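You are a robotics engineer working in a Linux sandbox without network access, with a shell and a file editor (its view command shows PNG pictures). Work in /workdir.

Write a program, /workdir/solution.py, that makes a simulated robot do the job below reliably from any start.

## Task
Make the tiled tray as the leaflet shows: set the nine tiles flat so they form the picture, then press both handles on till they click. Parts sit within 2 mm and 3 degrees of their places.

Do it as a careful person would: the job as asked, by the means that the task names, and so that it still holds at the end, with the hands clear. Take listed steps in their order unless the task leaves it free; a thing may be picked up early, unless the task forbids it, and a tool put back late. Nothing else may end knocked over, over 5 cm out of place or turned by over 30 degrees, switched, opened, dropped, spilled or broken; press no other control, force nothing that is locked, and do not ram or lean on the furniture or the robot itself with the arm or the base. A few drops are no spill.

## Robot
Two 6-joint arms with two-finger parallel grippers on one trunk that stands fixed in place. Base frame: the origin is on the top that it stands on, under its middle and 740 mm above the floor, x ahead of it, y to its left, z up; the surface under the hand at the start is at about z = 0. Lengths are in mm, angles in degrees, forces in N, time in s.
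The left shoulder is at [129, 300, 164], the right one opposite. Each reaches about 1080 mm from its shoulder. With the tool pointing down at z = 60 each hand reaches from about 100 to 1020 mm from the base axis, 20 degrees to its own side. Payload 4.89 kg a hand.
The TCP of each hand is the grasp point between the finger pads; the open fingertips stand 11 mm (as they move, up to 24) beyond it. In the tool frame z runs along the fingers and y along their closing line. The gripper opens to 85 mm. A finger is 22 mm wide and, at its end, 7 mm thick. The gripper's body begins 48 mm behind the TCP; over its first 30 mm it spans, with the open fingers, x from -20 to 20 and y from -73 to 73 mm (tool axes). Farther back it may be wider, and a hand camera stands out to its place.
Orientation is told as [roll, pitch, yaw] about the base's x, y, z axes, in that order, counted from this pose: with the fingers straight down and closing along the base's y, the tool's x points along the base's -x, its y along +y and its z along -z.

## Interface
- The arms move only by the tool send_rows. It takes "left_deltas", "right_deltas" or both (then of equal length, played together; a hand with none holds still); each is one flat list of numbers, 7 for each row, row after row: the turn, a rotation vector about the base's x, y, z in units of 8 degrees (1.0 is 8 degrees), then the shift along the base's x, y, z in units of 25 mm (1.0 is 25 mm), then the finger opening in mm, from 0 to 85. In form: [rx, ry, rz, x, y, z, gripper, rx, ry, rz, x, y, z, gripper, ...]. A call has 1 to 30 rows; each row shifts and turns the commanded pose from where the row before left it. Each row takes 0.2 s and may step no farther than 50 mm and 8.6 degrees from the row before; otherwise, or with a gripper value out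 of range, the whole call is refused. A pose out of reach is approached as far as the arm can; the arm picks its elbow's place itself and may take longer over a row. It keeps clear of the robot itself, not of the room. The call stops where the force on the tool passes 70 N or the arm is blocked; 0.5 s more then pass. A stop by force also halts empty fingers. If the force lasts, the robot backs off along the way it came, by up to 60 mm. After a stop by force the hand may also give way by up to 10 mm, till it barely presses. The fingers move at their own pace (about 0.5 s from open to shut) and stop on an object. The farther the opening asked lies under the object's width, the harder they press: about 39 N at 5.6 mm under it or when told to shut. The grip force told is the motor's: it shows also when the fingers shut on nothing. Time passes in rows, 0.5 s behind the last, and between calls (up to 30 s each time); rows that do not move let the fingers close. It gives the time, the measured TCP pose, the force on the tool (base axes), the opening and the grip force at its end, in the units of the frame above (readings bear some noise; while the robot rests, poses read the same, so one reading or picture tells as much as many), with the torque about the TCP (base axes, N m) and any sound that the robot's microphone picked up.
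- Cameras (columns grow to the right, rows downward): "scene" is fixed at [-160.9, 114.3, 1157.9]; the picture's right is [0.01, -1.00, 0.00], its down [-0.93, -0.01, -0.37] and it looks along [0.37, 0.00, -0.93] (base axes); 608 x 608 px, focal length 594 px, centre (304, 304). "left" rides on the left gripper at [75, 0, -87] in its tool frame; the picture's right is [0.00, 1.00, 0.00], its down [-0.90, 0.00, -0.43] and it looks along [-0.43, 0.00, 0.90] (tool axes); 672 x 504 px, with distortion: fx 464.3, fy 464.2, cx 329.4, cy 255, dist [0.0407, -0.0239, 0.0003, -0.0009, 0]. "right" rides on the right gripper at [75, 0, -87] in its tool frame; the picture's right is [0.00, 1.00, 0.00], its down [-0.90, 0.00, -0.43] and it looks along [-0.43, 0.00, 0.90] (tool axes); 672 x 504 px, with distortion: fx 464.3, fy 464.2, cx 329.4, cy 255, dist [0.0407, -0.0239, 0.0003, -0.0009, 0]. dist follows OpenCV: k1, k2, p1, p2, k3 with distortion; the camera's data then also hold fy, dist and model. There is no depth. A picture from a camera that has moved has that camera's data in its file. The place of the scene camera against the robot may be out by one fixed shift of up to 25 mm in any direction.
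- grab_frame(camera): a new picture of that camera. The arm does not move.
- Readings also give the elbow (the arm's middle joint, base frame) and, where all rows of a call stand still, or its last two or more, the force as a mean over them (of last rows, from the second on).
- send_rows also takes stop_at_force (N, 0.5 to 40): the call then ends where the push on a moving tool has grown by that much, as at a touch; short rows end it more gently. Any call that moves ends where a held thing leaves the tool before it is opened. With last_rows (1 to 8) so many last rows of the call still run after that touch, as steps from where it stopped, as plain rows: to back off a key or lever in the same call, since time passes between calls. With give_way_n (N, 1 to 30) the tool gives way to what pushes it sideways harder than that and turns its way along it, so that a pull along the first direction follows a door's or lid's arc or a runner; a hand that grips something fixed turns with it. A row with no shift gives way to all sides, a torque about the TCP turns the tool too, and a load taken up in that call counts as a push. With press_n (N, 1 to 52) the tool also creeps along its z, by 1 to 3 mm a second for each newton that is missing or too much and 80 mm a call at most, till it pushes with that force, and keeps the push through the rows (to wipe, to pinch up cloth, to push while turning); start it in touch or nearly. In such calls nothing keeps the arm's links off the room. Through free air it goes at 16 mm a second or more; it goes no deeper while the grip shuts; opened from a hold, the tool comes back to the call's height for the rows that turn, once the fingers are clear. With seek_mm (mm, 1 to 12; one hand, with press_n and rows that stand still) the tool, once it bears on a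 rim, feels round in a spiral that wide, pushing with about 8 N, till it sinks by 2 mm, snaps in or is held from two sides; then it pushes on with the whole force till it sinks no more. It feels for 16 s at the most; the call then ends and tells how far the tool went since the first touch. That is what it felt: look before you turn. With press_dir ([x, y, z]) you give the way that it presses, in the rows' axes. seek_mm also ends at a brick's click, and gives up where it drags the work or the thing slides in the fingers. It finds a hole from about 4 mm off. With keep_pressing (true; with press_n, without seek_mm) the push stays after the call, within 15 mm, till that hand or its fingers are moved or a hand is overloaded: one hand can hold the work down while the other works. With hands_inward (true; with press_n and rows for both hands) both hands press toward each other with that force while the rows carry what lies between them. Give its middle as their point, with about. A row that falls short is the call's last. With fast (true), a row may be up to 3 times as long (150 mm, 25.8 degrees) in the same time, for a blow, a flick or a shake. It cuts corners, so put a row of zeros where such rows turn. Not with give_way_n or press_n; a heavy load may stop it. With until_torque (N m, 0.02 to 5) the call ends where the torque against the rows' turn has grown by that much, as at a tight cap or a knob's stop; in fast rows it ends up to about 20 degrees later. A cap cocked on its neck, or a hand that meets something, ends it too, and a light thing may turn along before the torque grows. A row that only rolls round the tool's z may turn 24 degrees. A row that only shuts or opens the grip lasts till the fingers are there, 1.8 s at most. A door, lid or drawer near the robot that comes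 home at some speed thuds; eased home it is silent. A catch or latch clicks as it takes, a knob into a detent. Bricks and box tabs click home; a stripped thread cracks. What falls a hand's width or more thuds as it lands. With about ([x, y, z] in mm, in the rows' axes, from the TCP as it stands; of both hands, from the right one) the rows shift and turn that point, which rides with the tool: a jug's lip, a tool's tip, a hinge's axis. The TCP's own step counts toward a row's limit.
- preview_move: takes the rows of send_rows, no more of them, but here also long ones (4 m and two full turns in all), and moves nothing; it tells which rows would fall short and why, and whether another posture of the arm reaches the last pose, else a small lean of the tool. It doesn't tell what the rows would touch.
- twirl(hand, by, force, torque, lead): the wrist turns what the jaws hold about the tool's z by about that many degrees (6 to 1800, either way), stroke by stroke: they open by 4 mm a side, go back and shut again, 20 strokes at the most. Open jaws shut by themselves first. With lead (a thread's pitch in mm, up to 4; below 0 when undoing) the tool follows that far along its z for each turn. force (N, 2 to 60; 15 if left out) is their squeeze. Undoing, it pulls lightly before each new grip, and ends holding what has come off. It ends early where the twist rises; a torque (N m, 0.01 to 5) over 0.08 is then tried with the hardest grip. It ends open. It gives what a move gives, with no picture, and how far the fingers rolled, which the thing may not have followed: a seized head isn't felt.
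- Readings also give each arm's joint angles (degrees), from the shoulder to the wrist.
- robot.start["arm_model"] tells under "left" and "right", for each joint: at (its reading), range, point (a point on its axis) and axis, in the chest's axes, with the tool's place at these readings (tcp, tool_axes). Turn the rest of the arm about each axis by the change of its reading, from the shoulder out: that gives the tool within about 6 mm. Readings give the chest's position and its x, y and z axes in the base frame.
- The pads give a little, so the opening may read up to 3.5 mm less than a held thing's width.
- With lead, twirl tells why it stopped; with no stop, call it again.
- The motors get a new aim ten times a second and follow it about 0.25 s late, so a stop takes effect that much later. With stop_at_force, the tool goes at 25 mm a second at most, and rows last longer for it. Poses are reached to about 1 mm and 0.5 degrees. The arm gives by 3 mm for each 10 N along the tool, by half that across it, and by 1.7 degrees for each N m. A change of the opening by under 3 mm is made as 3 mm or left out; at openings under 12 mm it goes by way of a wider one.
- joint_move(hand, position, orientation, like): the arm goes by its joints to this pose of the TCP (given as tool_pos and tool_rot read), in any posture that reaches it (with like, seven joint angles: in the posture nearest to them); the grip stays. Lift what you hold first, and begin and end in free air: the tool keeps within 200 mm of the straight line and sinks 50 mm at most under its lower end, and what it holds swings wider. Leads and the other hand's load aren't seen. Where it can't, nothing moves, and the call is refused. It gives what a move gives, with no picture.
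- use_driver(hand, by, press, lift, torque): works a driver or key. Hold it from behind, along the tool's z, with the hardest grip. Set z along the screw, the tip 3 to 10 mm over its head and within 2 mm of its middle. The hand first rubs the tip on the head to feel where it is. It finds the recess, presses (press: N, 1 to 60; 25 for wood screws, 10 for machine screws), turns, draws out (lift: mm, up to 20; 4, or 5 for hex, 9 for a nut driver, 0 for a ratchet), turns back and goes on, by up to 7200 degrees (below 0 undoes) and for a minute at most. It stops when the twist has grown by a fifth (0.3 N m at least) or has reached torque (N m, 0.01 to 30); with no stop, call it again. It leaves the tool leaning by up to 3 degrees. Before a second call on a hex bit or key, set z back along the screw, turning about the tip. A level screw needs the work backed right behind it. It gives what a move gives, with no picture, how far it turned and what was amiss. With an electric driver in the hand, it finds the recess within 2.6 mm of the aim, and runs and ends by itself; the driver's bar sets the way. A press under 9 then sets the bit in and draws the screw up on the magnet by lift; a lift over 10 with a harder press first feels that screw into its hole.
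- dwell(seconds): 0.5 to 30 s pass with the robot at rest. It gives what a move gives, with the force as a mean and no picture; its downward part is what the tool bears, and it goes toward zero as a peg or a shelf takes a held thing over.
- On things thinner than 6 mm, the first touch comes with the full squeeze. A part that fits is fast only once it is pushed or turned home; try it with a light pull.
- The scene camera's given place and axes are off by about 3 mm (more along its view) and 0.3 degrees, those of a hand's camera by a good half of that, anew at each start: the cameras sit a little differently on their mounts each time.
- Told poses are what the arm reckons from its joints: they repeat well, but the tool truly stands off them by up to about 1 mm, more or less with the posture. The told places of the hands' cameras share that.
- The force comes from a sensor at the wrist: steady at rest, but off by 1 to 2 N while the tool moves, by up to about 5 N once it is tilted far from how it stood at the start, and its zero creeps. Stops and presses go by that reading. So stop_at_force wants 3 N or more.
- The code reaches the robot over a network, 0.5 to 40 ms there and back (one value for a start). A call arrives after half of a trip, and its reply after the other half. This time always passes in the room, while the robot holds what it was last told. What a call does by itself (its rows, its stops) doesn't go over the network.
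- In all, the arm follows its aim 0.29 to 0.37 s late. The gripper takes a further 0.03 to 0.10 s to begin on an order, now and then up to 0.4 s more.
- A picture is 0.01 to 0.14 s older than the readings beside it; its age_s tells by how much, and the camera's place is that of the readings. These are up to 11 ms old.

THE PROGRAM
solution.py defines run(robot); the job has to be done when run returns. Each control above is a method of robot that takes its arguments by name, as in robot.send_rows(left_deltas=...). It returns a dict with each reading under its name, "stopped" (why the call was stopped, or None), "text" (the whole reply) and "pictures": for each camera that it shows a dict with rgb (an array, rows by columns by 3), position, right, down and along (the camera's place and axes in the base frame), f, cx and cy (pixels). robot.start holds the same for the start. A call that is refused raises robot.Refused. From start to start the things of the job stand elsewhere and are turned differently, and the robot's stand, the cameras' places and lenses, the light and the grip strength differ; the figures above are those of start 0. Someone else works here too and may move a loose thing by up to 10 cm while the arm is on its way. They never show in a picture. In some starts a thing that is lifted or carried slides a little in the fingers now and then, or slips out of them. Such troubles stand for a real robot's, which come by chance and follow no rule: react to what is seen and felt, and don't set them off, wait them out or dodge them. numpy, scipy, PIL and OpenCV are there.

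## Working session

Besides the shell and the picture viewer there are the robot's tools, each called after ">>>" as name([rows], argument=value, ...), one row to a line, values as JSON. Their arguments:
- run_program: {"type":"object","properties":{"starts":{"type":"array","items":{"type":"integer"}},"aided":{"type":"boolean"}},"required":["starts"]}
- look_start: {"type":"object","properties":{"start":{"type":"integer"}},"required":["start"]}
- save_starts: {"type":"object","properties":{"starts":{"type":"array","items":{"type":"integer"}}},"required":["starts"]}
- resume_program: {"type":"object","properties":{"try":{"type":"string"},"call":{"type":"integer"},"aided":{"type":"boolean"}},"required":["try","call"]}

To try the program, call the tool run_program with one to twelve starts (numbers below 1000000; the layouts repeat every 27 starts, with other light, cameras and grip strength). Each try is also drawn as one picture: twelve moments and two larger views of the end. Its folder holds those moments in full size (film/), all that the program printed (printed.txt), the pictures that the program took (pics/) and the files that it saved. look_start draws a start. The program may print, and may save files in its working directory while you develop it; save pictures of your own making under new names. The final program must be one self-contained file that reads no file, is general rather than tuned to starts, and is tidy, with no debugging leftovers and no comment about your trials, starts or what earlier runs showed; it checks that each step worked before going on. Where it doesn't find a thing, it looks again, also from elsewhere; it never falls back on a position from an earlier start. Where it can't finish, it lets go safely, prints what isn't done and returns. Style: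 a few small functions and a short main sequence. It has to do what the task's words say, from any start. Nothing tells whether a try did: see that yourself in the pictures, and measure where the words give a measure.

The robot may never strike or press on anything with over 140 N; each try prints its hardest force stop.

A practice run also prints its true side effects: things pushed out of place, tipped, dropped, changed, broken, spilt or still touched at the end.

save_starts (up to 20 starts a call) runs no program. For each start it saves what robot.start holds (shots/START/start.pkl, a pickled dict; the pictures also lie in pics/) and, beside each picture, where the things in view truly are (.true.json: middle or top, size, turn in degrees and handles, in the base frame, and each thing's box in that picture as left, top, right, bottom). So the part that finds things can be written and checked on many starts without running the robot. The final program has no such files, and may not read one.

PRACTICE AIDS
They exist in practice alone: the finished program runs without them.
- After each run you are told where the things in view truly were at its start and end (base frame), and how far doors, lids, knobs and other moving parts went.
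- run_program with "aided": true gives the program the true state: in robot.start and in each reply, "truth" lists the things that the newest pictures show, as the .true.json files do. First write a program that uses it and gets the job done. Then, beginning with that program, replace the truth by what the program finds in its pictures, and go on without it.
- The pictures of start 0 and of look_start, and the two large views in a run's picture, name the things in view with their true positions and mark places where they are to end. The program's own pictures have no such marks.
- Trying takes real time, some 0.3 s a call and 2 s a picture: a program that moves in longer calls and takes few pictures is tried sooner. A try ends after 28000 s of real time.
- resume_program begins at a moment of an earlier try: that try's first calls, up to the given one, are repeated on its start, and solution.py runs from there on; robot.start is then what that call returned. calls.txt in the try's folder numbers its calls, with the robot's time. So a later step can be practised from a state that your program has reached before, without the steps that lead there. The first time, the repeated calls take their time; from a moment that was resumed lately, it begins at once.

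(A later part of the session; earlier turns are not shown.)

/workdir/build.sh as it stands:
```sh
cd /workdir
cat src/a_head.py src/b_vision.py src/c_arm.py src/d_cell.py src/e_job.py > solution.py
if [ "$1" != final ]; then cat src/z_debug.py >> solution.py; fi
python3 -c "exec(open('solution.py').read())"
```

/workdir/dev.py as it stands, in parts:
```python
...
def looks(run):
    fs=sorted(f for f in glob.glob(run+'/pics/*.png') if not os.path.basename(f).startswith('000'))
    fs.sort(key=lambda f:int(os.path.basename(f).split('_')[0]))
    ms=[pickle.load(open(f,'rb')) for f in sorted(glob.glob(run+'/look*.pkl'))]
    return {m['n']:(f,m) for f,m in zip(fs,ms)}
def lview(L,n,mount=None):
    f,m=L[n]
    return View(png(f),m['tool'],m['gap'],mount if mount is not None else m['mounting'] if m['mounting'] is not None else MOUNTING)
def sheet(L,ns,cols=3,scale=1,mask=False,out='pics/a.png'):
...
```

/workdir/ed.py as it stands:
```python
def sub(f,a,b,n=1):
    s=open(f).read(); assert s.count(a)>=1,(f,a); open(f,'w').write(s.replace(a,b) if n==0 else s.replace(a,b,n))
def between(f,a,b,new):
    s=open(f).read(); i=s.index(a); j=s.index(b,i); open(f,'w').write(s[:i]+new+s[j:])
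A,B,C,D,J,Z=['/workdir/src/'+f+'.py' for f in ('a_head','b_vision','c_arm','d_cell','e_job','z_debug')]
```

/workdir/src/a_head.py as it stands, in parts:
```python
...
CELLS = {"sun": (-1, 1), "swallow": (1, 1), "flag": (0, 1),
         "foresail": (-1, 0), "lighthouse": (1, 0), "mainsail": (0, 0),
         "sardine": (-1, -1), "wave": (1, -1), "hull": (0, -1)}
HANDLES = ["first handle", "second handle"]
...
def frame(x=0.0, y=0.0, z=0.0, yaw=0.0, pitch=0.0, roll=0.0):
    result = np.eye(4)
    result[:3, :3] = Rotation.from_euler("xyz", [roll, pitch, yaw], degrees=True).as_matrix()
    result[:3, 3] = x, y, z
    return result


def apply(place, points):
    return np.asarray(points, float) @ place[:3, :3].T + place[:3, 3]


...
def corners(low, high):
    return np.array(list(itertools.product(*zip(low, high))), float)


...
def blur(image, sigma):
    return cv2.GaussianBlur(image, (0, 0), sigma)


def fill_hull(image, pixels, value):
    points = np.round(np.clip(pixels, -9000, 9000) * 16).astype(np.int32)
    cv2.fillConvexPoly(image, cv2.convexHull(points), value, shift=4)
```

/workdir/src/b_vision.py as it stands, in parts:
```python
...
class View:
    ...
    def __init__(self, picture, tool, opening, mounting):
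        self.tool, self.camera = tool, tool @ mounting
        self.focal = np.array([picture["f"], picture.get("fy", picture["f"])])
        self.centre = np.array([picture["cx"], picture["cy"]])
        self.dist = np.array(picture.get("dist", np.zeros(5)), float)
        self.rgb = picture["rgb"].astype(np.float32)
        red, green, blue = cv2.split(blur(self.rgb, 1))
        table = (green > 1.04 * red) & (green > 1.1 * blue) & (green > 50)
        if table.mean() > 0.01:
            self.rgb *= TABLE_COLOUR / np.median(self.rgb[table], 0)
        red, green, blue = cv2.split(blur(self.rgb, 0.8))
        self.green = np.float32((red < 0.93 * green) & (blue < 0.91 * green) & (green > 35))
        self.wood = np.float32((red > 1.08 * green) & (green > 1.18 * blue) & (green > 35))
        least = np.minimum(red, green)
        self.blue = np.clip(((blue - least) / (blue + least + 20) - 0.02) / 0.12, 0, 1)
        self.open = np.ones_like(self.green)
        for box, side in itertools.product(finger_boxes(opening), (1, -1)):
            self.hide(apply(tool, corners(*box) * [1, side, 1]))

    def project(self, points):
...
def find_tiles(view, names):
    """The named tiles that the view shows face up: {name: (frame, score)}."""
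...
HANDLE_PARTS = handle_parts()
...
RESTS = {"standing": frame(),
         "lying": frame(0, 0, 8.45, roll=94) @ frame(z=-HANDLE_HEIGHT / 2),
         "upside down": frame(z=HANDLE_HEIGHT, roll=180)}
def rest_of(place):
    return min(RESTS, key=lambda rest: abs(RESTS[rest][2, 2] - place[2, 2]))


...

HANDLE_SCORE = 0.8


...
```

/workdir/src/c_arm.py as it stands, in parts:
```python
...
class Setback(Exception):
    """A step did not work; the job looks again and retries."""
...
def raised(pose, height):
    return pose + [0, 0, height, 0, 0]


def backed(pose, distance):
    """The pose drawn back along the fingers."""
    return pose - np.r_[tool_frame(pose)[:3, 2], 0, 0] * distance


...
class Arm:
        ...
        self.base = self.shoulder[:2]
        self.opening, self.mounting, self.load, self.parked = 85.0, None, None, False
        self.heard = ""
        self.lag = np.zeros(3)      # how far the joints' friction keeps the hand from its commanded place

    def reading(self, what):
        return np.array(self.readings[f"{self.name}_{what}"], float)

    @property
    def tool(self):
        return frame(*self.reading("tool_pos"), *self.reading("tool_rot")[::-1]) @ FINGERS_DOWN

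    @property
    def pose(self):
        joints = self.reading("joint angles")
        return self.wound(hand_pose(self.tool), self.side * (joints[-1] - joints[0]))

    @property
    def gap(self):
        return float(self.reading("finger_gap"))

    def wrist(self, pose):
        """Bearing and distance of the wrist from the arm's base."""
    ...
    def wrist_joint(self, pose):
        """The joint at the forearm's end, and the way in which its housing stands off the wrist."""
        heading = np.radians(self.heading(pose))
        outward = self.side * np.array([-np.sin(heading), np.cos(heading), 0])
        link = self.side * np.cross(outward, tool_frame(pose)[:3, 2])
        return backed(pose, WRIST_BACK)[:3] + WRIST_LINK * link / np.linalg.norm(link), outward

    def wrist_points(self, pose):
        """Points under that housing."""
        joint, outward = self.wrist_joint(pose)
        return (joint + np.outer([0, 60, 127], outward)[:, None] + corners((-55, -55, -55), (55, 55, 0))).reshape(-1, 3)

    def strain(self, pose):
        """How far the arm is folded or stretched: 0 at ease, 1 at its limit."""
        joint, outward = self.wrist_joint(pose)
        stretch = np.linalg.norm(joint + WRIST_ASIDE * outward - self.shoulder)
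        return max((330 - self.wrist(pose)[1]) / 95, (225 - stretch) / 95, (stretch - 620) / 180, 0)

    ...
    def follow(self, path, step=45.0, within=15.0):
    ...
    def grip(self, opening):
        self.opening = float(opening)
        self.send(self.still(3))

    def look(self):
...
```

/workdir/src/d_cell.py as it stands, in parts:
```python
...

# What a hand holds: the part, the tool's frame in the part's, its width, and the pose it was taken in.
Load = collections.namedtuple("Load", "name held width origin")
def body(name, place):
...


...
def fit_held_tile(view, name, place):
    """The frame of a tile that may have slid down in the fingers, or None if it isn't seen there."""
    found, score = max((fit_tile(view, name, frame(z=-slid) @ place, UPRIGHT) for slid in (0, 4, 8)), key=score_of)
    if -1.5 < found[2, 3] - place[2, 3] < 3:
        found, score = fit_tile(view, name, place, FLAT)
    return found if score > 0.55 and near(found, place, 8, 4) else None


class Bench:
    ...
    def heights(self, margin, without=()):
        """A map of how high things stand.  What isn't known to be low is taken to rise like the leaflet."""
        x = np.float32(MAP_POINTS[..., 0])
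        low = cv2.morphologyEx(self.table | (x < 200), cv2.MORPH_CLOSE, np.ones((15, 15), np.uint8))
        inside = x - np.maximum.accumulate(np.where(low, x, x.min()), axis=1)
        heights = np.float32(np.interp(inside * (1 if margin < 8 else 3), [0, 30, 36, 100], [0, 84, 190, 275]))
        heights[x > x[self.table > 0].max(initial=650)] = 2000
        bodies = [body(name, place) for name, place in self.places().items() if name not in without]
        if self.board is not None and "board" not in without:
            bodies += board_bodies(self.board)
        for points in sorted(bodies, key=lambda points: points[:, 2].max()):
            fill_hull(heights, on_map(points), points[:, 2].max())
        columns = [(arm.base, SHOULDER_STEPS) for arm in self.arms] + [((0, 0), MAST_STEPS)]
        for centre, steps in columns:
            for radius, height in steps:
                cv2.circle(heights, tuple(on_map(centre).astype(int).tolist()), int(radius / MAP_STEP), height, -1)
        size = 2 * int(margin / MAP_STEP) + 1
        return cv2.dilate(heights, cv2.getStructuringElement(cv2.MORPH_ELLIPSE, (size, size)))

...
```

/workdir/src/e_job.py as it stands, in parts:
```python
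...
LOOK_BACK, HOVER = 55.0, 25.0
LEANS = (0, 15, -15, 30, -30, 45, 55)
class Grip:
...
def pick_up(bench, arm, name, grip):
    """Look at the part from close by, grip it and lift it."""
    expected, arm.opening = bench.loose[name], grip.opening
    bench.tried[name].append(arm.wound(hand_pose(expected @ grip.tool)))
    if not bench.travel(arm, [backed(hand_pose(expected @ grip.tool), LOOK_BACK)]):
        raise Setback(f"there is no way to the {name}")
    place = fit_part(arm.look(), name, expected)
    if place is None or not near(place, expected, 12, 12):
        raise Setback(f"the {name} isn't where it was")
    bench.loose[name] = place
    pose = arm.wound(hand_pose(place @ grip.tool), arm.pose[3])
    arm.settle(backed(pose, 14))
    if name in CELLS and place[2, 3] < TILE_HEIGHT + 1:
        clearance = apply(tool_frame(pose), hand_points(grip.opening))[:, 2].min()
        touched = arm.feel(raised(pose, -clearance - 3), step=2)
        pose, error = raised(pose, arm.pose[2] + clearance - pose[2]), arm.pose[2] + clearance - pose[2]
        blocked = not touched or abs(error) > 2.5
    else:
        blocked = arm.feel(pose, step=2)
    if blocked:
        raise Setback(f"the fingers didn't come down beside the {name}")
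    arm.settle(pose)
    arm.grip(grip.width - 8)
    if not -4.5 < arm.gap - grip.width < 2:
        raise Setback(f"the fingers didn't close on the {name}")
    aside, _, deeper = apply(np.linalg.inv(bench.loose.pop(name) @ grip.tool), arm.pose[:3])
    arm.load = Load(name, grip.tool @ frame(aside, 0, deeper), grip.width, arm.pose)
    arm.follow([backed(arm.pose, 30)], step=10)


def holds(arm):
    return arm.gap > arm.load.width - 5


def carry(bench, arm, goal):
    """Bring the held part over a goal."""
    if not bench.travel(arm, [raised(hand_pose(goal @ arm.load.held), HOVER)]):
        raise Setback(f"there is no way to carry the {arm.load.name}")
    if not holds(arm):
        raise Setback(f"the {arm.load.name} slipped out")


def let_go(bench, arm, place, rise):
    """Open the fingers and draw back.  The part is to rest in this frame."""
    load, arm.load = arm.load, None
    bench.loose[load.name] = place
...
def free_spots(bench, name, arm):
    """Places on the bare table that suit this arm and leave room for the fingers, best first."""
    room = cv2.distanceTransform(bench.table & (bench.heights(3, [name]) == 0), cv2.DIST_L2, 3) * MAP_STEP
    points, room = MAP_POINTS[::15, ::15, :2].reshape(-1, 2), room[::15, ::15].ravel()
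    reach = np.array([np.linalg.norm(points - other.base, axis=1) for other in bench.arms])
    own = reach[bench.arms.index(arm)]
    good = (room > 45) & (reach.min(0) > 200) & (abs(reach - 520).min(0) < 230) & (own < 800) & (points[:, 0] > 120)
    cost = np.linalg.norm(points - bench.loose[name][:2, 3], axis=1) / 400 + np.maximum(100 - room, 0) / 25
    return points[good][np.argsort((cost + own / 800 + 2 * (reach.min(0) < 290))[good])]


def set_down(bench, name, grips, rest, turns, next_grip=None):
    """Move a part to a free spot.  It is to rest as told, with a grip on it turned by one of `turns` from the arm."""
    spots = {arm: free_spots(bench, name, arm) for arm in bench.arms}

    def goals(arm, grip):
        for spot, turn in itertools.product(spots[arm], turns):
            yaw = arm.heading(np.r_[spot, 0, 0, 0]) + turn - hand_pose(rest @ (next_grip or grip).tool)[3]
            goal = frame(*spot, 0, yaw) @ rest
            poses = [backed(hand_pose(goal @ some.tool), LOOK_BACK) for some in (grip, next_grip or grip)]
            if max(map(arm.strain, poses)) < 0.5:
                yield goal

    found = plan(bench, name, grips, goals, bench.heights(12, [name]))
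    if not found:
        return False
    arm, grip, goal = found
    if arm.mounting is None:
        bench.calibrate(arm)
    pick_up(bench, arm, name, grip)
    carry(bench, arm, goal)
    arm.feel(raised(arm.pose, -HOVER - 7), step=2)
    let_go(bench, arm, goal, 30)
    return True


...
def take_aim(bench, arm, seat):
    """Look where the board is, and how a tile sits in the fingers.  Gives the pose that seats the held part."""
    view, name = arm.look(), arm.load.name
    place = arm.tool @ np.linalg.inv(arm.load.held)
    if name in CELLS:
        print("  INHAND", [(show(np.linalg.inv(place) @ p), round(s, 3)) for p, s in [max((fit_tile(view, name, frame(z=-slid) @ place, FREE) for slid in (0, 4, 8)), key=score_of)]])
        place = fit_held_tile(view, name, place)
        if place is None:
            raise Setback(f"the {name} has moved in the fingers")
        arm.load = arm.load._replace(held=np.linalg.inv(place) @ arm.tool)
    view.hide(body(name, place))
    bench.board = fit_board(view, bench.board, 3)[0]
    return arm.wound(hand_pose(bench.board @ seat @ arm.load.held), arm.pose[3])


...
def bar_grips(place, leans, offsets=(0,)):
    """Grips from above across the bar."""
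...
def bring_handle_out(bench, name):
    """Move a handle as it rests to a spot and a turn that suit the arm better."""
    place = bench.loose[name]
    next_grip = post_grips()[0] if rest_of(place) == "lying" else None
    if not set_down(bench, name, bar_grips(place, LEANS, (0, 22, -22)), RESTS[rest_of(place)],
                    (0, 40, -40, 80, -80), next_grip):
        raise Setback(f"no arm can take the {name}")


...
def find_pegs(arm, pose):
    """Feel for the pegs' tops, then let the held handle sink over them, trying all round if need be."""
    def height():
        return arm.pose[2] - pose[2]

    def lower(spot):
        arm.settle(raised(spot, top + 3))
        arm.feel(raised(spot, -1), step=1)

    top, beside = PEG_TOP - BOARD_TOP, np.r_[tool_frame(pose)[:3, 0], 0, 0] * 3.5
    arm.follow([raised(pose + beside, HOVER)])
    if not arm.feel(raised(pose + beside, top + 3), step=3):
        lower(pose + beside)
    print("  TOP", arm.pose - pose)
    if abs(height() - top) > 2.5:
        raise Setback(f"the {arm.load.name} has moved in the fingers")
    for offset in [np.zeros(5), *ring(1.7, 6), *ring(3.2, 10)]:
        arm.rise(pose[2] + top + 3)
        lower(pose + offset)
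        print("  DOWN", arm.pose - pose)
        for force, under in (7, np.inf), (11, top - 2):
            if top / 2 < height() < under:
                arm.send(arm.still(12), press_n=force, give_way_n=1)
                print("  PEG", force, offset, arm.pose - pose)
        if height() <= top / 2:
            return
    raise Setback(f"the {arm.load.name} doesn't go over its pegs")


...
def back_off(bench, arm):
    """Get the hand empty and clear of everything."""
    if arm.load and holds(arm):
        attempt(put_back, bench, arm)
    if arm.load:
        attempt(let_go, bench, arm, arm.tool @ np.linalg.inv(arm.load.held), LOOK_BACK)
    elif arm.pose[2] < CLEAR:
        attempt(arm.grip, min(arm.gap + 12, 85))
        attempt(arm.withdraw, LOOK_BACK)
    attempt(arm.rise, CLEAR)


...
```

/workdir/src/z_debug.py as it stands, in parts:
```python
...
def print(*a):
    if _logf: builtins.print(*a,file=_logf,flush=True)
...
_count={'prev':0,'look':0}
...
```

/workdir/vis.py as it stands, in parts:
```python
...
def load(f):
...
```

View /workdir/pics/a.png

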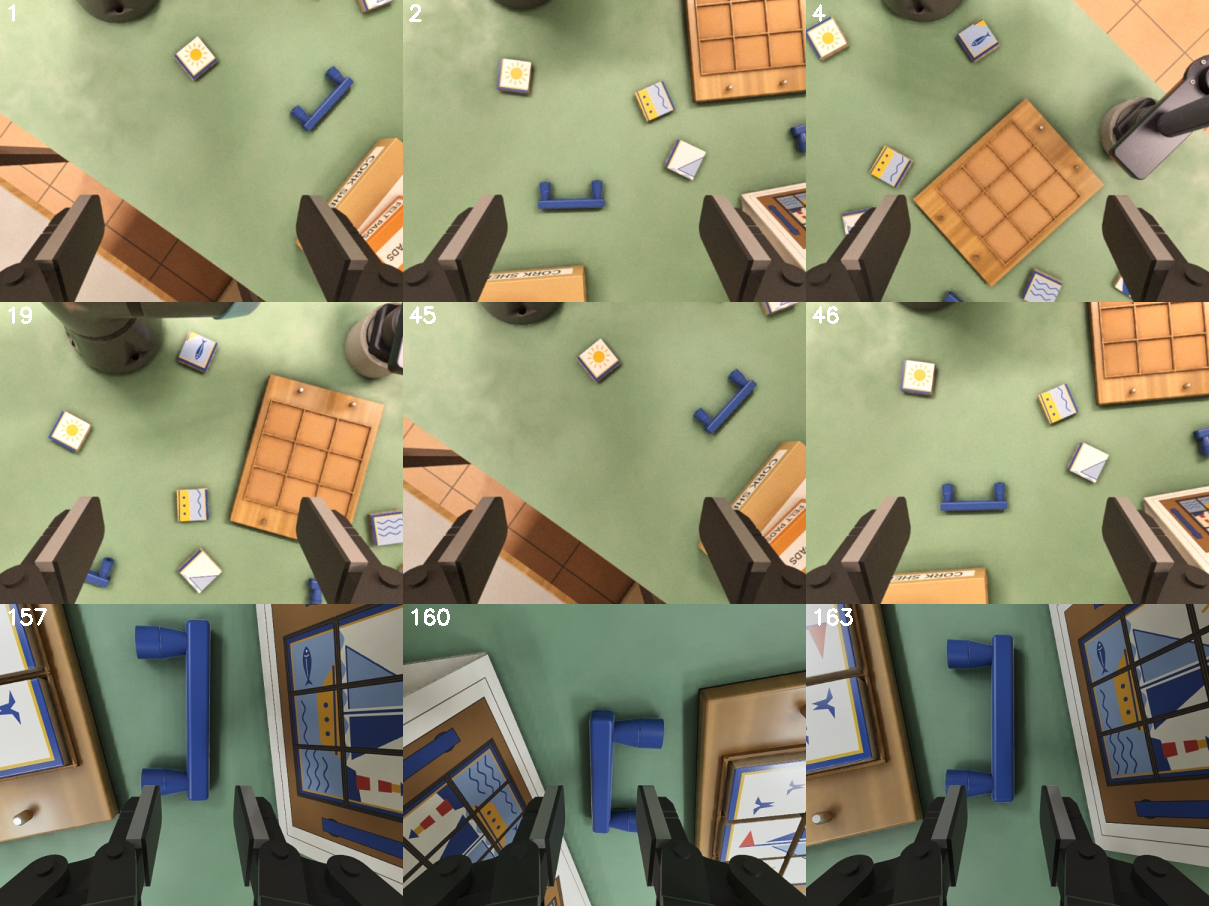

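```bash
cd /workdir && cat > e2.py <<'E'
exec(open('ed.py').read())
sub(B,'''        red, green, blue = cv2.split(blur(self.rgb, 1))
        table = (green > 1.04 * red) & (green > 1.1 * blue) & (green > 50)
''','''        red, green, blue = cv2.split(blur(self.rgb, 1))
        table, overexposed = (green > 1.04 * red) & (green > 1.1 * blue) & (green > 50), red > 240
''')
sub(B,'''& (blue < 0.91 * green) & (green > 35))''','''& (blue < 0.91 * green) & (green > 35) & ~overexposed)''')
sub(B,'''HANDLE_SCORE = 0.8
''','''def blue_share(view, place):
    """How much of a handle's outline is blue in the picture."""
    outline = np.zeros_like(view.blue)
    for part in HANDLE_PARTS:
        fill_hull(outline, view.project(apply(place, part)), 1)
    return (outline * view.open * view.blue).sum() / ((outline * view.open).sum() + 1)


HANDLE_SCORE = 0.8
''')
between(C,'    def wrist_points(','    def strain(','''    def wrist_points(self, pose):
        """Points under that housing, but not over the arm's own base, which the robot minds itself."""
        joint, outward = self.wrist_joint(pose)
        points = joint + np.outer([0, 60, 127], outward)[:, None] + corners((-55, -55, -55), (55, 55, 0))
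        return points[np.linalg.norm(points[..., :2] - self.base, axis=-1) > 85]

''')
sub(J,'''    aside, _, deeper = apply(np.linalg.inv(bench.loose.pop(name) @ grip.tool), arm.pose[:3])
    arm.load = Load(name, grip.tool @ frame(aside, 0, deeper), grip.width, arm.pose)
    arm.follow([backed(arm.pose, 30)], step=10)
''','''    aside, _, deeper = apply(np.linalg.inv(bench.loose.pop(name) @ grip.tool), arm.pose[:3])
    arm.load = Load(name, grip.tool @ frame(aside, 0, deeper), grip.width, arm.pose)
    lift(bench, arm)


def lift(bench, arm):
    """Raise a gripped part, first stepping away from an arm's base that it all but touches."""
    pose, name = arm.pose, arm.load.name
    spokes = np.concatenate([body(name, arm.carried)[:, :2] - other.base for other in bench.arms])
    spoke = min(spokes, key=np.linalg.norm)
    if np.linalg.norm(spoke) < 95:
        pose += np.r_[8 * spoke / np.linalg.norm(spoke), 1, 0, 0]
        arm.follow([pose], step=4)
    arm.follow([backed(pose, 30)], step=10)
    if name in HANDLES:
        view = arm.look()
        print("  SHARE", [round(blue_share(view, frame(z=-slid) @ arm.carried), 2) for slid in SLIDES])
        if max(blue_share(view, frame(z=-slid) @ arm.carried) for slid in SLIDES) < 0.7:
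            raise Setback(f"the {name} has turned in the fingers")
''')
sub(C,'''    @property
    def gap(self):''','''    @property
    def carried(self):
        """The frame of the part that the hand holds."""
        return self.tool @ np.linalg.inv(self.load.held)

    @property
    def gap(self):''')
sub(J,'''    view, name = arm.look(), arm.load.name
    place = arm.tool @ np.linalg.inv(arm.load.held)
''','''    view, name, place = arm.look(), arm.load.name, arm.carried
''')
sub(J,'arm.tool @ np.linalg.inv(arm.load.held), LOOK_BACK','arm.carried, LOOK_BACK')
sub(D,'for slid in (0, 4, 8))','for slid in SLIDES)')
sub(D,'''# What a hand holds''','''SLIDES = (0, 4, 8)      # how far a part may slide down in the fingers

# What a hand holds''')
between(J,'''    if abs(height() - top) > 2.5:''','    for offset in [np.zeros(5)','''    if not -2.5 < height() - top < max(SLIDES) + 2.5:
        raise Setback(f"the {arm.load.name} has moved in the fingers")
    pose = raised(pose, height() - top)
''')
between(J,'    good = (room > 45)','def set_down(','''    good = (room > 45) & (reach.min(0) > 200) & (abs(reach - 520).min(0) < 230) & (own < 800) & (points[:, 0] > 100)
    cost = np.linalg.norm(points - bench.loose[name][:2, 3], axis=1) / 400 + np.maximum(100 - room, 0) / 25
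    cost += (0.5 + len(bench.tried[name])) * np.maximum(reach.max(0) - 700, 0) / 100
    cost += own / 800 + 2 * (reach.min(0) < 290)
    return points[good][np.argsort(cost[good])]


''')
sub(J,'''    """Places on the bare table that suit this arm and leave room for the fingers, best first."""''','''    """Places on the bare table that suit this arm, best first: near, roomy and in reach of both arms."""''')
sub(J,'''    if not set_down(bench, name, bar_grips(place, LEANS, (0, 22, -22)), RESTS[rest_of(place)],
                    (0, 40, -40, 80, -80), next_grip):''','''    grips = bar_grips(place, LEANS) + bar_grips(place, LEANS[:3], (14, -14))
    if not set_down(bench, name, grips, RESTS[rest_of(place)], (0, 40, -40, 80, -80), next_grip):''')
sub(J,'''    if blocked:
''','''    if blocked:
        print("  BLOCKED", arm.pose, pose, arm.reading("force"), arm.reading("wrist_torque"), arm.readings["stopped"])
''')
s=open(Z).read()
s+='''_plan=plan
def plan(bench,*a):
    pickle.dump({k:(dict(v) if k=='tried' else v) for k,v in bench.__dict__.items() if k not in ('arms','measured_by')},open('bench%03d.pkl'%_count['look'],'wb'))
    return _plan(bench,*a)
'''
open(Z,'w').write(s)
E
python3 e2.py; sh build.sh; grep -A3 "t 612.0" runs/026_start24/log.txt | cut -c1-150;  grep "plan first" runs/026_start24/log.txt | tail -4 | cut -c1-150; python3 - <<'E'
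exec(open('dev.py').read())
L=looks('runs/026_start22')
for n in 1,2,4,19: print(sorted(find_tiles(lview(L,n),CELLS)))
E
```

```text
plan first handle: none previews 214 looks 62 t 612.0 cpu 74
plan first handle: left pick [ 448.29  -34.67   27.25 -102.13   30.  ] put [ 362.43 -143.86   27.25   78.77   30.  ] previews 216 looks 62 t 612.0 cpu
    fit first handle look 63 [-0.67 -0.05 -0.7  -0.    0.05 -0.  ] 0.94
Setback: the left arm fell short: out of its reach
survey: looks 64 board [296.57  67.74   0.   -89.83   0.     0.  ] missing []
plan first handle: none previews 219 looks 65 t 630.8 cpu 77
plan first handle: left pick [ 452.44  -15.5    27.25 -102.92   30.  ] put [ 358.15 -165.43   27.25   78.77   30.  ] previews 221 looks 65 t 630.8 cpu
plan first handle: left pick [ 377.68 -138.71   28.6   -11.23  -24.  ] put [393.51 328.96  20.1   77.18  70.  ] previews 227 looks 67 t 661.1 cpu 81
plan first handle: left pick [430.   300.    45.46 -12.82   0.  ] put [297.17 -39.17  59.46   0.18   0.  ] previews 232 looks 69 t 691.7 cpu 83
['sun']
['foresail', 'hull', 'sun']
['hull', 'sardine', 'sun']
['foresail', 'hull', 'sardine', 'sun', 'wave']
```

>>> run_program(starts=[17,19,20,21,22,24])

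```text
start 17: the program ran to its end; ended at 941 s after 545 calls; force stops 0; side effects: none; picture: runs/029_start17/film.png
truly, at the start (base frame, mm): oak board middle [191.0, -79.0, 12.0], turned -88.0 degrees; sun tile middle [342.0, -373.0, 5.0], turned -32.0 degrees; flag tile middle [-14.0, 88.0, 5.0], turned 82.0 degrees; swallow tile middle [181.0, 105.0, 5.0], turned -63.0 degrees; foresail tile middle [336.0, -520.0, 5.0], turned 47.0 degrees; mainsail tile middle [218.0, 229.0, 5.0], turned -16.0 degrees; lighthouse tile middle [83.0, 225.0, 5.0], turned 147.0 degrees; sardine tile middle [26.0, -115.0, 5.0], turned -69.0 degrees; hull tile middle [351.0, -158.0, 5.0], turned -176.0 degrees; wave tile middle [345.0, -13.0, 5.0], turned 76.0 degrees; tray handle middle [316.0, 218.0, 8.0], turned 137.0 degrees; tray handle middle [9.0, -288.0, 8.0], turned 171.0 degrees; leaflet middle [507.0, -17.0, 133.0], turned -87.0 degrees; grout box middle [592.0, 407.0, 85.0], turned -86.0 degrees
truly, at the end (base frame, mm): oak board middle [192.0, -79.0, 12.0], turned -88.0 degrees; sun tile middle [244.0, -23.0, 19.0], turned -88.0 degrees; flag tile middle [246.0, -78.0, 19.0], turned -88.0 degrees; swallow tile middle [247.0, -132.0, 19.0], turned -88.0 degrees; foresail tile middle [190.0, -25.0, 19.0], turned -88.0 degrees; mainsail tile middle [191.0, -79.0, 19.0], turned -88.0 degrees; lighthouse tile middle [194.0, -133.0, 19.0], turned -88.0 degrees; sardine tile middle [136.0, -27.0, 19.0], turned -88.0 degrees; hull tile middle [137.0, -81.0, 19.0], turned -88.0 degrees; wave tile middle [140.0, -135.0, 19.0], turned -88.0 degrees; tray handle middle [196.0, -186.0, 35.0], turned 92.0 degrees; tray handle middle [188.0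, 28.0, 35.0], turned 92.0 degrees
Setback: the fingers didn't come down beside the sardine
Setback: the fingers didn't come down beside the sardine
The tray is made.

start 19: the program ran to its end; ended at 1026 s after 626 calls; force stops 0; side effects: none; picture: runs/029_start19/film.png
truly, at the start (base frame, mm): oak board middle [178.0, -185.0, 12.0], turned 97.0 degrees; sun tile middle [354.0, -283.0, 5.0], turned -134.0 degrees; flag tile middle [122.0, 229.0, 5.0], turned 122.0 degrees; swallow tile middle [387.0, 102.0, 5.0], turned 123.0 degrees; foresail tile middle [367.0, -172.0, 5.0], turned 41.0 degrees; mainsail tile middle [420.0, -31.0, 5.0], turned -31.0 degrees; lighthouse tile middle [262.0, 4.0, 5.0], turned -51.0 degrees; sardine tile middle [217.0, -399.0, 5.0], turned -43.0 degrees; hull tile middle [367.0, -390.0, 5.0], turned 106.0 degrees; wave tile middle [139.0, 77.0, 5.0], turned 145.0 degrees; tray handle middle [379.0, 216.0, 8.0], turned 12.0 degrees; tray handle middle [435.0, -542.0, 8.0], turned -174.0 degrees; grout box middle [692.0, 308.0, 85.0], turned -86.0 degrees; leaflet middle [579.0, -109.0, 133.0], turned -91.0 degrees; felt pad box middle [642.0, -660.0, 55.0], turned -100.0 degrees; cork sheet box middle [642.0, -652.0, 20.0], turned -94.0 degrees
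truly, at the end (base frame, mm): oak board middle [158.0, -162.0, 12.0], turned 103.0 degrees; sun tile middle [198.0, -97.0, 19.0], turned -77.0 degrees; flag tile middle [211.0, -150.0, 19.0], turned -77.0 degrees; swallow tile middle [223.0, -203.0, 19.0], turned -77.0 degrees; foresail tile middle [146.0, -110.0, 19.0], turned -77.0 degrees; mainsail tile middle [158.0, -162.0, 19.0], turned -77.0 degrees; lighthouse tile middle [171.0, -215.0, 19.0], turned -77.0 degrees; sardine tile middle [93.0, -122.0, 19.0], turned -77.0 degrees; hull tile middle [106.0, -175.0, 19.0], turned -77.0 degrees; wave tile middle [118.0, -227.0, 19.0], turned -77.0 degrees; tray handle middle [183.0, -266.0, 35.0], turned 103.0 degrees; tray handle middle [133.0, -58.0, 35.0], turned 103.0 degrees
Setback: the left arm fell short: stopped in row 6 (left hand): the held thing left the tool; the c
Setback: the lighthouse isn't where it was
Setback: the fingers didn't close on the lighthouse
Setback: the fingers didn't close on the lighthouse
Setback: the fingers didn't close on the lighthouse
Setback: the fingers didn't close on the lighthouse
Setback: the fingers didn't close on the lighthouse
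Setback: the fingers didn't close on the lighthouse
Setback: the right arm fell short: stopped in row 5 (right hand): the held thing left the tool; the
The tray is made.

start 20: the program ran to its end; ended at 785 s after 544 calls; force stops 0; side effects: none; picture: runs/029_start20/film.png
truly, at the start (base frame, mm): oak board middle [274.0, -141.0, 12.0], turned -90.0 degrees; sun tile middle [378.0, -507.0, 5.0], turned -55.0 degrees; flag tile middle [121.0, 257.0, 5.0], turned -15.0 degrees; swallow tile middle [252.0, 276.0, 5.0], turned -26.0 degrees; foresail tile middle [233.0, -438.0, 5.0], turned -45.0 degrees; mainsail tile middle [71.0, 97.0, 5.0], turned 51.0 degrees; lighthouse tile middle [181.0, 99.0, 5.0], turned 105.0 degrees; sardine tile middle [310.0, -324.0, 5.0], turned -147.0 degrees; wave tile middle [101.0, -161.0, 5.0], turned 10.0 degrees; tray handle middle [377.0, 147.0, 8.0], turned -99.0 degrees; tray handle middle [117.0, -292.0, 8.0], turned 8.0 degrees; grout box middle [642.0, 307.0, 85.0], turned -86.0 degrees; leaflet middle [556.0, -276.0, 133.0], turned -94.0 degrees
truly, at the end (base frame, mm): oak board middle [274.0, -141.0, 12.0], turned -90.0 degrees; sun tile middle [328.0, -87.0, 19.0], turned -90.0 degrees; flag tile middle [328.0, -141.0, 19.0], turned -89.0 degrees; swallow tile middle [329.0, -195.0, 19.0], turned -89.0 degrees; foresail tile middle [274.0, -86.0, 19.0], turned -90.0 degrees; mainsail tile middle [275.0, -141.0, 19.0], turned -90.0 degrees; lighthouse tile middle [274.0, -196.0, 19.0], turned -89.0 degrees; sardine tile middle [219.0, -87.0, 19.0], turned -90.0 degrees; hull tile middle [220.0, -142.0, 19.0], turned -89.0 degrees; wave tile middle [220.0, -195.0, 19.0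], turned -90.0 degrees; tray handle middle [275.0, -248.0, 35.0], turned 90.0 degrees; tray handle middle [273.0, -34.0, 35.0], turned 91.0 degrees
The tray is made.

start 21: the program ran to its end; ended at 814 s after 453 calls; force stops 0; side effects: none; picture: runs/029_start21/film.png
truly, at the start (base frame, mm): oak board middle [227.0, -210.0, 12.0], turned -66.0 degrees; sun tile middle [439.0, -342.0, 5.0], turned -66.0 degrees; flag tile middle [332.0, 1.0, 5.0], turned -29.0 degrees; swallow tile middle [238.0, 31.0, 5.0], turned -71.0 degrees; foresail tile middle [349.0, -436.0, 5.0], turned -151.0 degrees; mainsail tile middle [134.0, 141.0, 5.0], turned -16.0 degrees; lighthouse tile middle [137.0, 51.0, 5.0], turned 24.0 degrees; sardine tile middle [240.0, -674.0, 5.0], turned 48.0 degrees; hull tile middle [337.0, -551.0, 5.0], turned 170.0 degrees; wave tile middle [438.0, -178.0, 5.0], turned 81.0 degrees; tray handle middle [286.0, 165.0, 8.0], turned 130.0 degrees; tray handle middle [233.0, -469.0, 8.0], turned 18.0 degrees; leaflet middle [614.0, -203.0, 133.0], turned -83.0 degrees; grout box middle [692.0, 308.0, 85.0], turned -86.0 degrees; felt pad box middle [642.0, -660.0, 55.0], turned -100.0 degrees; cork sheet box middle [642.0, -652.0, 20.0], turned -94.0 degrees
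truly, at the end (base frame, mm): oak board middle [227.0, -211.0, 12.0], turned -66.0 degrees; sun tile middle [254.0, -139.0, 19.0], turned -66.0 degrees; flag tile middle [276.0, -188.0, 19.0], turned -66.0 degrees; swallow tile middle [298.0, -238.0, 19.0], turned -66.0 degrees; foresail tile middle [205.0, -161.0, 19.0], turned -66.0 degrees; mainsail tile middle [227.0, -211.0, 19.0], turned -65.0 degrees; lighthouse tile middle [249.0, -260.0, 19.0], turned -65.0 degrees; sardine tile middle [155.0, -183.0, 19.0], turned -66.0 degrees; hull tile middle [177.0, -232.0, 19.0], turned -66.0 degrees; wave tile middle [200.0, -282.0, 19.0], turned -66.0 degrees; tray handle middle [183.0, -113.0, 35.0], turned 114.0 degrees; tray handle middle [271.0, -308.0, 35.0], turned 114.0 degrees
The tray is made.

start 22: the program ran to its end; ended at 762 s after 562 calls; force stops 0; side effects: none; picture: runs/029_start22/film.png
truly, at the start (base frame, mm): oak board middle [209.0, -72.0, 12.0], turned -3.0 degrees; sun tile middle [243.0, -455.0, 5.0], turned 165.0 degrees; flag tile middle [326.0, 258.0, 5.0], turned -84.0 degrees; swallow tile middle [364.0, 134.0, 5.0], turned 165.0 degrees; foresail tile middle [416.0, -200.0, 5.0], turned 56.0 degrees; mainsail tile middle [165.0, 174.0, 5.0], turned -77.0 degrees; lighthouse tile middle [414.0, 224.0, 5.0], turned -146.0 degrees; hull tile middle [316.0, -235.0, 5.0], turned -164.0 degrees; wave tile middle [282.0, 78.0, 5.0], turned -69.0 degrees; tray handle middle [405.0, 31.0, 8.0], turned -174.0 degrees; tray handle middle [447.0, -391.0, 8.0], turned -7.0 degrees; grout box middle [692.0, 457.0, 85.0], turned -86.0 degrees; leaflet middle [572.0, 96.0, 133.0], turned -87.0 degrees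; felt pad box middle [642.0, -511.0, 55.0], turned -100.0 degrees
truly, at the end (base frame, mm): oak board middle [209.0, -72.0, 12.0], turned -3.0 degrees; sun tile middle [157.0, -16.0, 19.0], turned -3.0 degrees; flag tile middle [211.0, -18.0, 19.0], turned -3.0 degrees; swallow tile middle [266.0, -20.0, 19.0], turned -2.0 degrees; foresail tile middle [155.0, -69.0, 19.0], turned -3.0 degrees; mainsail tile middle [209.0, -72.0, 19.0], turned -3.0 degrees; lighthouse tile middle [264.0, -74.0, 19.0], turned -3.0 degrees; sardine tile middle [152.0, -124.0, 19.0], turned -2.0 degrees; hull tile middle [206.0, -127.0, 19.0], turned -3.0 degrees; wave tile middle [261.0, -129.0, 19.0], turned -3.0 degrees; tray handle middle [102.0, -67.0, 35.0], turned 178.0 degrees; tray handle middle [316.0, -77.0, 35.0], turned 178.0 degrees
The tray is made.

start 24: the program ran to its end; ended at 684 s after 547 calls; force stops 0; side effects: none; picture: runs/029_start24/film.png
truly, at the start (base frame, mm): oak board middle [297.0, 67.0, 12.0], turned -90.0 degrees; sun tile middle [76.0, -77.0, 5.0], turned 4.0 degrees; flag tile middle [39.0, 122.0, 5.0], turned -43.0 degrees; swallow tile middle [50.0, 246.0, 5.0], turned 20.0 degrees; mainsail tile middle [198.0, 393.0, 5.0], turned -45.0 degrees; lighthouse tile middle [450.0, 274.0, 5.0], turned -171.0 degrees; hull tile middle [143.0, -236.0, 5.0], turned 52.0 degrees; wave tile middle [138.0, 24.0, 5.0], turned -38.0 degrees; tray handle middle [301.0, 369.0, 8.0], turned -152.0 degrees; tray handle middle [443.0, 3.0, 8.0], turned -11.0 degrees; leaflet middle [601.0, 109.0, 133.0], turned -93.0 degrees; grout box middle [692.0, 557.0, 85.0], turned -86.0 degrees
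truly, at the end (base frame, mm): oak board middle [297.0, 68.0, 12.0], turned -90.0 degrees; sun tile middle [351.0, 122.0, 19.0], turned -90.0 degrees; flag tile middle [351.0, 68.0, 19.0], turned -90.0 degrees; swallow tile middle [351.0, 13.0, 19.0], turned -90.0 degrees; foresail tile middle [297.0, 122.0, 19.0], turned -90.0 degrees; mainsail tile middle [297.0, 67.0, 19.0], turned -90.0 degrees; lighthouse tile middle [297.0, 13.0, 19.0], turned -90.0 degrees; sardine tile middle [243.0, 122.0, 19.0], turned -90.0 degrees; hull tile middle [243.0, 68.0, 19.0], turned -90.0 degrees; wave tile middle [242.0, 13.0, 19.0], turned -90.0 degrees; tray handle middle [301.0, 369.0, 8.0], turned -152.0 degrees; tray handle middle [443.0, 3.0, 8.0], turned -11.0 degrees
Setback: no arm can take the first handle
Setback: no arm can take the first handle
Setback: no arm can take the first handle
Setback: no arm can take the first handle
Setback: no arm can take the first handle
Setback: no arm can take the first handle
Setback: no arm can take the first handle
Setback: no arm can take the first handle
Setback: no arm can take the first handle
Setback: no arm can take the first handle
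Setback: no arm can take the first handle
Setback: no arm can take the first handle
Setback: no arm can take the first handle
Setback: no arm can take the first handle
Setback: no arm can take the first handle
Not done: first handle, second handle.
```

```bash
cd /workdir && grep -h SHARE runs/029*/log.txt | tr -d '\n' | sed 's/np.float32//g;s/  SHARE//g;s/[()]//g' | cut -c1-1500; echo; grep -h BLOCKED runs/029*/log.txt | cut -c1-260; grep -E "lighthouse|board by|!!" runs/029_start19/log.txt | cut -c1-150 | head -48;  grep "plan first" runs/029_start24/log.txt | head -4; python3 - <<'E'
exec(open('dev.py').read())
L=looks('runs/029_start19')
import re
ns=[int(m) for m in re.findall(r'fit lighthouse look (\d+)',open('runs/029_start19/log.txt').read())][:9]
sheet(L,ns,3,0.6)
E
```

```text
 [0.92, 0.81, 0.7] [0.92, 0.94, 0.94] [0.92, 0.8, 0.7] [0.83, 0.84, 0.84] [0.92, 0.8, 0.7] [0.92, 0.93, 0.93] [0.87, 0.76, 0.67] [0.89, 0.9, 0.9] [0.94, 0.82, 0.7] [0.91, 0.93, 0.93] [0.88, 0.89, 0.89] [0.94, 0.93, 0.9] [0.91, 0.8, 0.69] [0.77, 0.78, 0.78] [0.94, 0.82, 0.69] [0.96, 0.97, 0.97] [0.94, 0.82, 0.71] [0.96, 0.97, 0.97] [0.96, 0.94, 0.92] [0.94, 0.82, 0.71] [0.93, 0.94, 0.95] [0.92, 0.81, 0.7] [0.94, 0.95, 0.96]

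  BLOCKED [  27.  -114.7   18.1   22.     0.2] [  27.31 -114.84   21.8    21.75    0.  ] [ 0.9 -0.4  0.9] [0.07 0.14 0.  ] None
  BLOCKED [  25.5 -114.6   18.   201.9   -0.2] [  25.6  -115.11   21.7   201.89    0.  ] [ 1.  -0.3  0.7] [0.05 0.15 0.02] None
   lighthouse [259.84   4.6   10.   -51.12   0.     0.  ]
  board by left [ 177.57 -185.13    0.    -82.54    0.      0.  ] look 15
  board by right [ 178.45 -185.69    0.    -82.19    0.      0.  ] look 28
plan lighthouse: left pick [259.84   4.6   21.5   38.88   0.  ] put [ 185.56 -239.68   35.5     7.77    0.  ] previews 48 looks 34 t 314.2 cpu 53
  board by left [ 177.48 -185.      0.    -82.5     0.      0.  ] look 35
    fit lighthouse look 36 [1.81 2.26 0.   0.22 0.   0.  ] 0.97
  picked lighthouse gap 50.0 dz [-0.   -0.38 -0.3 ]
   !! t 341.1 left [ 201.3 -185.9   58.9   14.5    0.1] gap 42.0 ['stopped in row 6 (left hand): the held thing left the tool; the commanded pose is n
   lighthouse [230.71 -88.11  24.87 -61.07 -11.26  -4.38]
  board by left [ 177.44 -185.01    0.    -82.56    0.      0.  ] look 38
plan lighthouse: none previews 53 looks 38 t 352.1 cpu 58
plan lighthouse: left pick [227.61 -79.35  43.32 -61.92 -26.29] put [275.88  63.46  29.94 -40.05 -15.  ] previews 55 looks 38 t 352.1 cpu 59
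    fit lighthouse look 39 None 0.08
Setback: the lighthouse isn't where it was
   lighthouse [229.8  -91.6   33.26 -60.1  -14.37  -7.48]
  board by left [ 177.68 -185.1     0.    -82.58    0.      0.  ] look 41
plan lighthouse: left pick [229.65 -87.49  47.47  29.9    7.48] put [ 184.73 -239.14   38.8     7.42    0.  ] previews 60 looks 41 t 368.1 cpu 63
    fit lighthouse look 42 [ 0.21  0.48  0.01  0.03 -0.    0.01] 0.97
Setback: the fingers didn't close on the lighthouse
   lighthouse [225.66 -85.66  33.6  -56.37 -13.88  -7.33]
  board by left [ 175.01 -180.89    0.    -81.7     0.      0.  ] look 44
plan lighthouse: left pick [ 225.28  -81.68   47.85 -146.37   -7.33] put [ 182.87 -234.82   38.8  -171.7     0.  ] previews 65 looks 44 t 392.8 cpu 66
    fit lighthouse look 45 [-0.41  0.17  0.12  0.06 -0.01  0.01] 0.97
Setback: the fingers didn't close on the lighthouse
   lighthouse [220.79 -80.67  33.44 -52.86 -12.89  -7.55]
  board by left [ 172.58 -176.63    0.    -80.84    0.      0.  ] look 47
plan lighthouse: left pick [220.37 -76.88  47.74  37.14   7.55] put [ 181.26 -230.44   38.8     9.16    0.  ] previews 70 looks 47 t 416.6 cpu 69
    fit lighthouse look 48 [-0.16  0.24  0.07 -0.02  0.   -0.  ] 0.98
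Setback: the fingers didn't close on the lighthouse
   lighthouse [215.1  -76.    33.65 -49.54 -12.98  -8.53]
  board by left [ 168.88 -172.68    0.    -79.87    0.      0.  ] look 50
plan lighthouse: left pick [ 214.63  -72.07   47.92 -139.54   -8.53] put [ 178.46 -226.33   38.8  -169.87    0.  ] previews 75 looks 50 t 442.3 cpu 73
    fit lighthouse look 51 [-0.37  0.58  0.17  0.24 -0.04  0.06] 0.96
Setback: the fingers didn't close on the lighthouse
   lighthouse [209.47 -71.67  33.03 -46.44 -11.91  -8.26]
  board by left [ 165.4  -168.49    0.    -78.96    0.      0.  ] look 53
plan lighthouse: left pick [208.93 -68.02  47.36  43.56   8.26] put [ 175.84 -221.98   38.8    11.04    0.  ] previews 80 looks 53 t 467.1 cpu 77
    fit lighthouse look 54 [ 0.09  0.56  0.06 -0.08  0.01 -0.02] 0.98
Setback: the fingers didn't close on the lighthouse
   lighthouse [203.96 -67.47  33.84 -43.52 -12.56  -8.96]
  board by left [ 162.12 -165.11    0.    -77.97    0.      0.  ] look 56
plan lighthouse: left pick [ 203.24  -63.61   48.11 -133.52   -8.96] put [ 173.47 -218.41   38.8  -167.97    0.  ] previews 85 looks 56 t 493.0 cpu 81
    fit lighthouse look 57 [-0.42  0.55  0.18  0.14 -0.02  0.03] 0.96
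   !! t 503.8 left [ 203.9   -64.     49.7  -133.32   -9.1 ] gap 43.2 ['stopped in row 3 (left hand): the held thing left the tool; the commanded pose
Setback: the fingers didn't close on the lighthouse
   lighthouse [197.97 -64.21  33.88 -40.79 -12.12  -8.95]
  board by left [ 158.33 -162.54    0.    -76.75    0.      0.  ] look 59
plan lighthouse: left pick [197.34 -61.3   44.98  49.21   8.95] put [ 170.82 -215.59   35.5    13.25    0.  ] previews 90 looks 59 t 516.0 cpu 85
plan first handle: none previews 204 looks 55 t 591.1 cpu 71
plan first handle: none previews 204 looks 55 t 591.1 cpu 71
plan first handle: none previews 206 looks 57 t 597.1 cpu 72
plan first handle: none previews 206 looks 57 t 597.1 cpu 73
```

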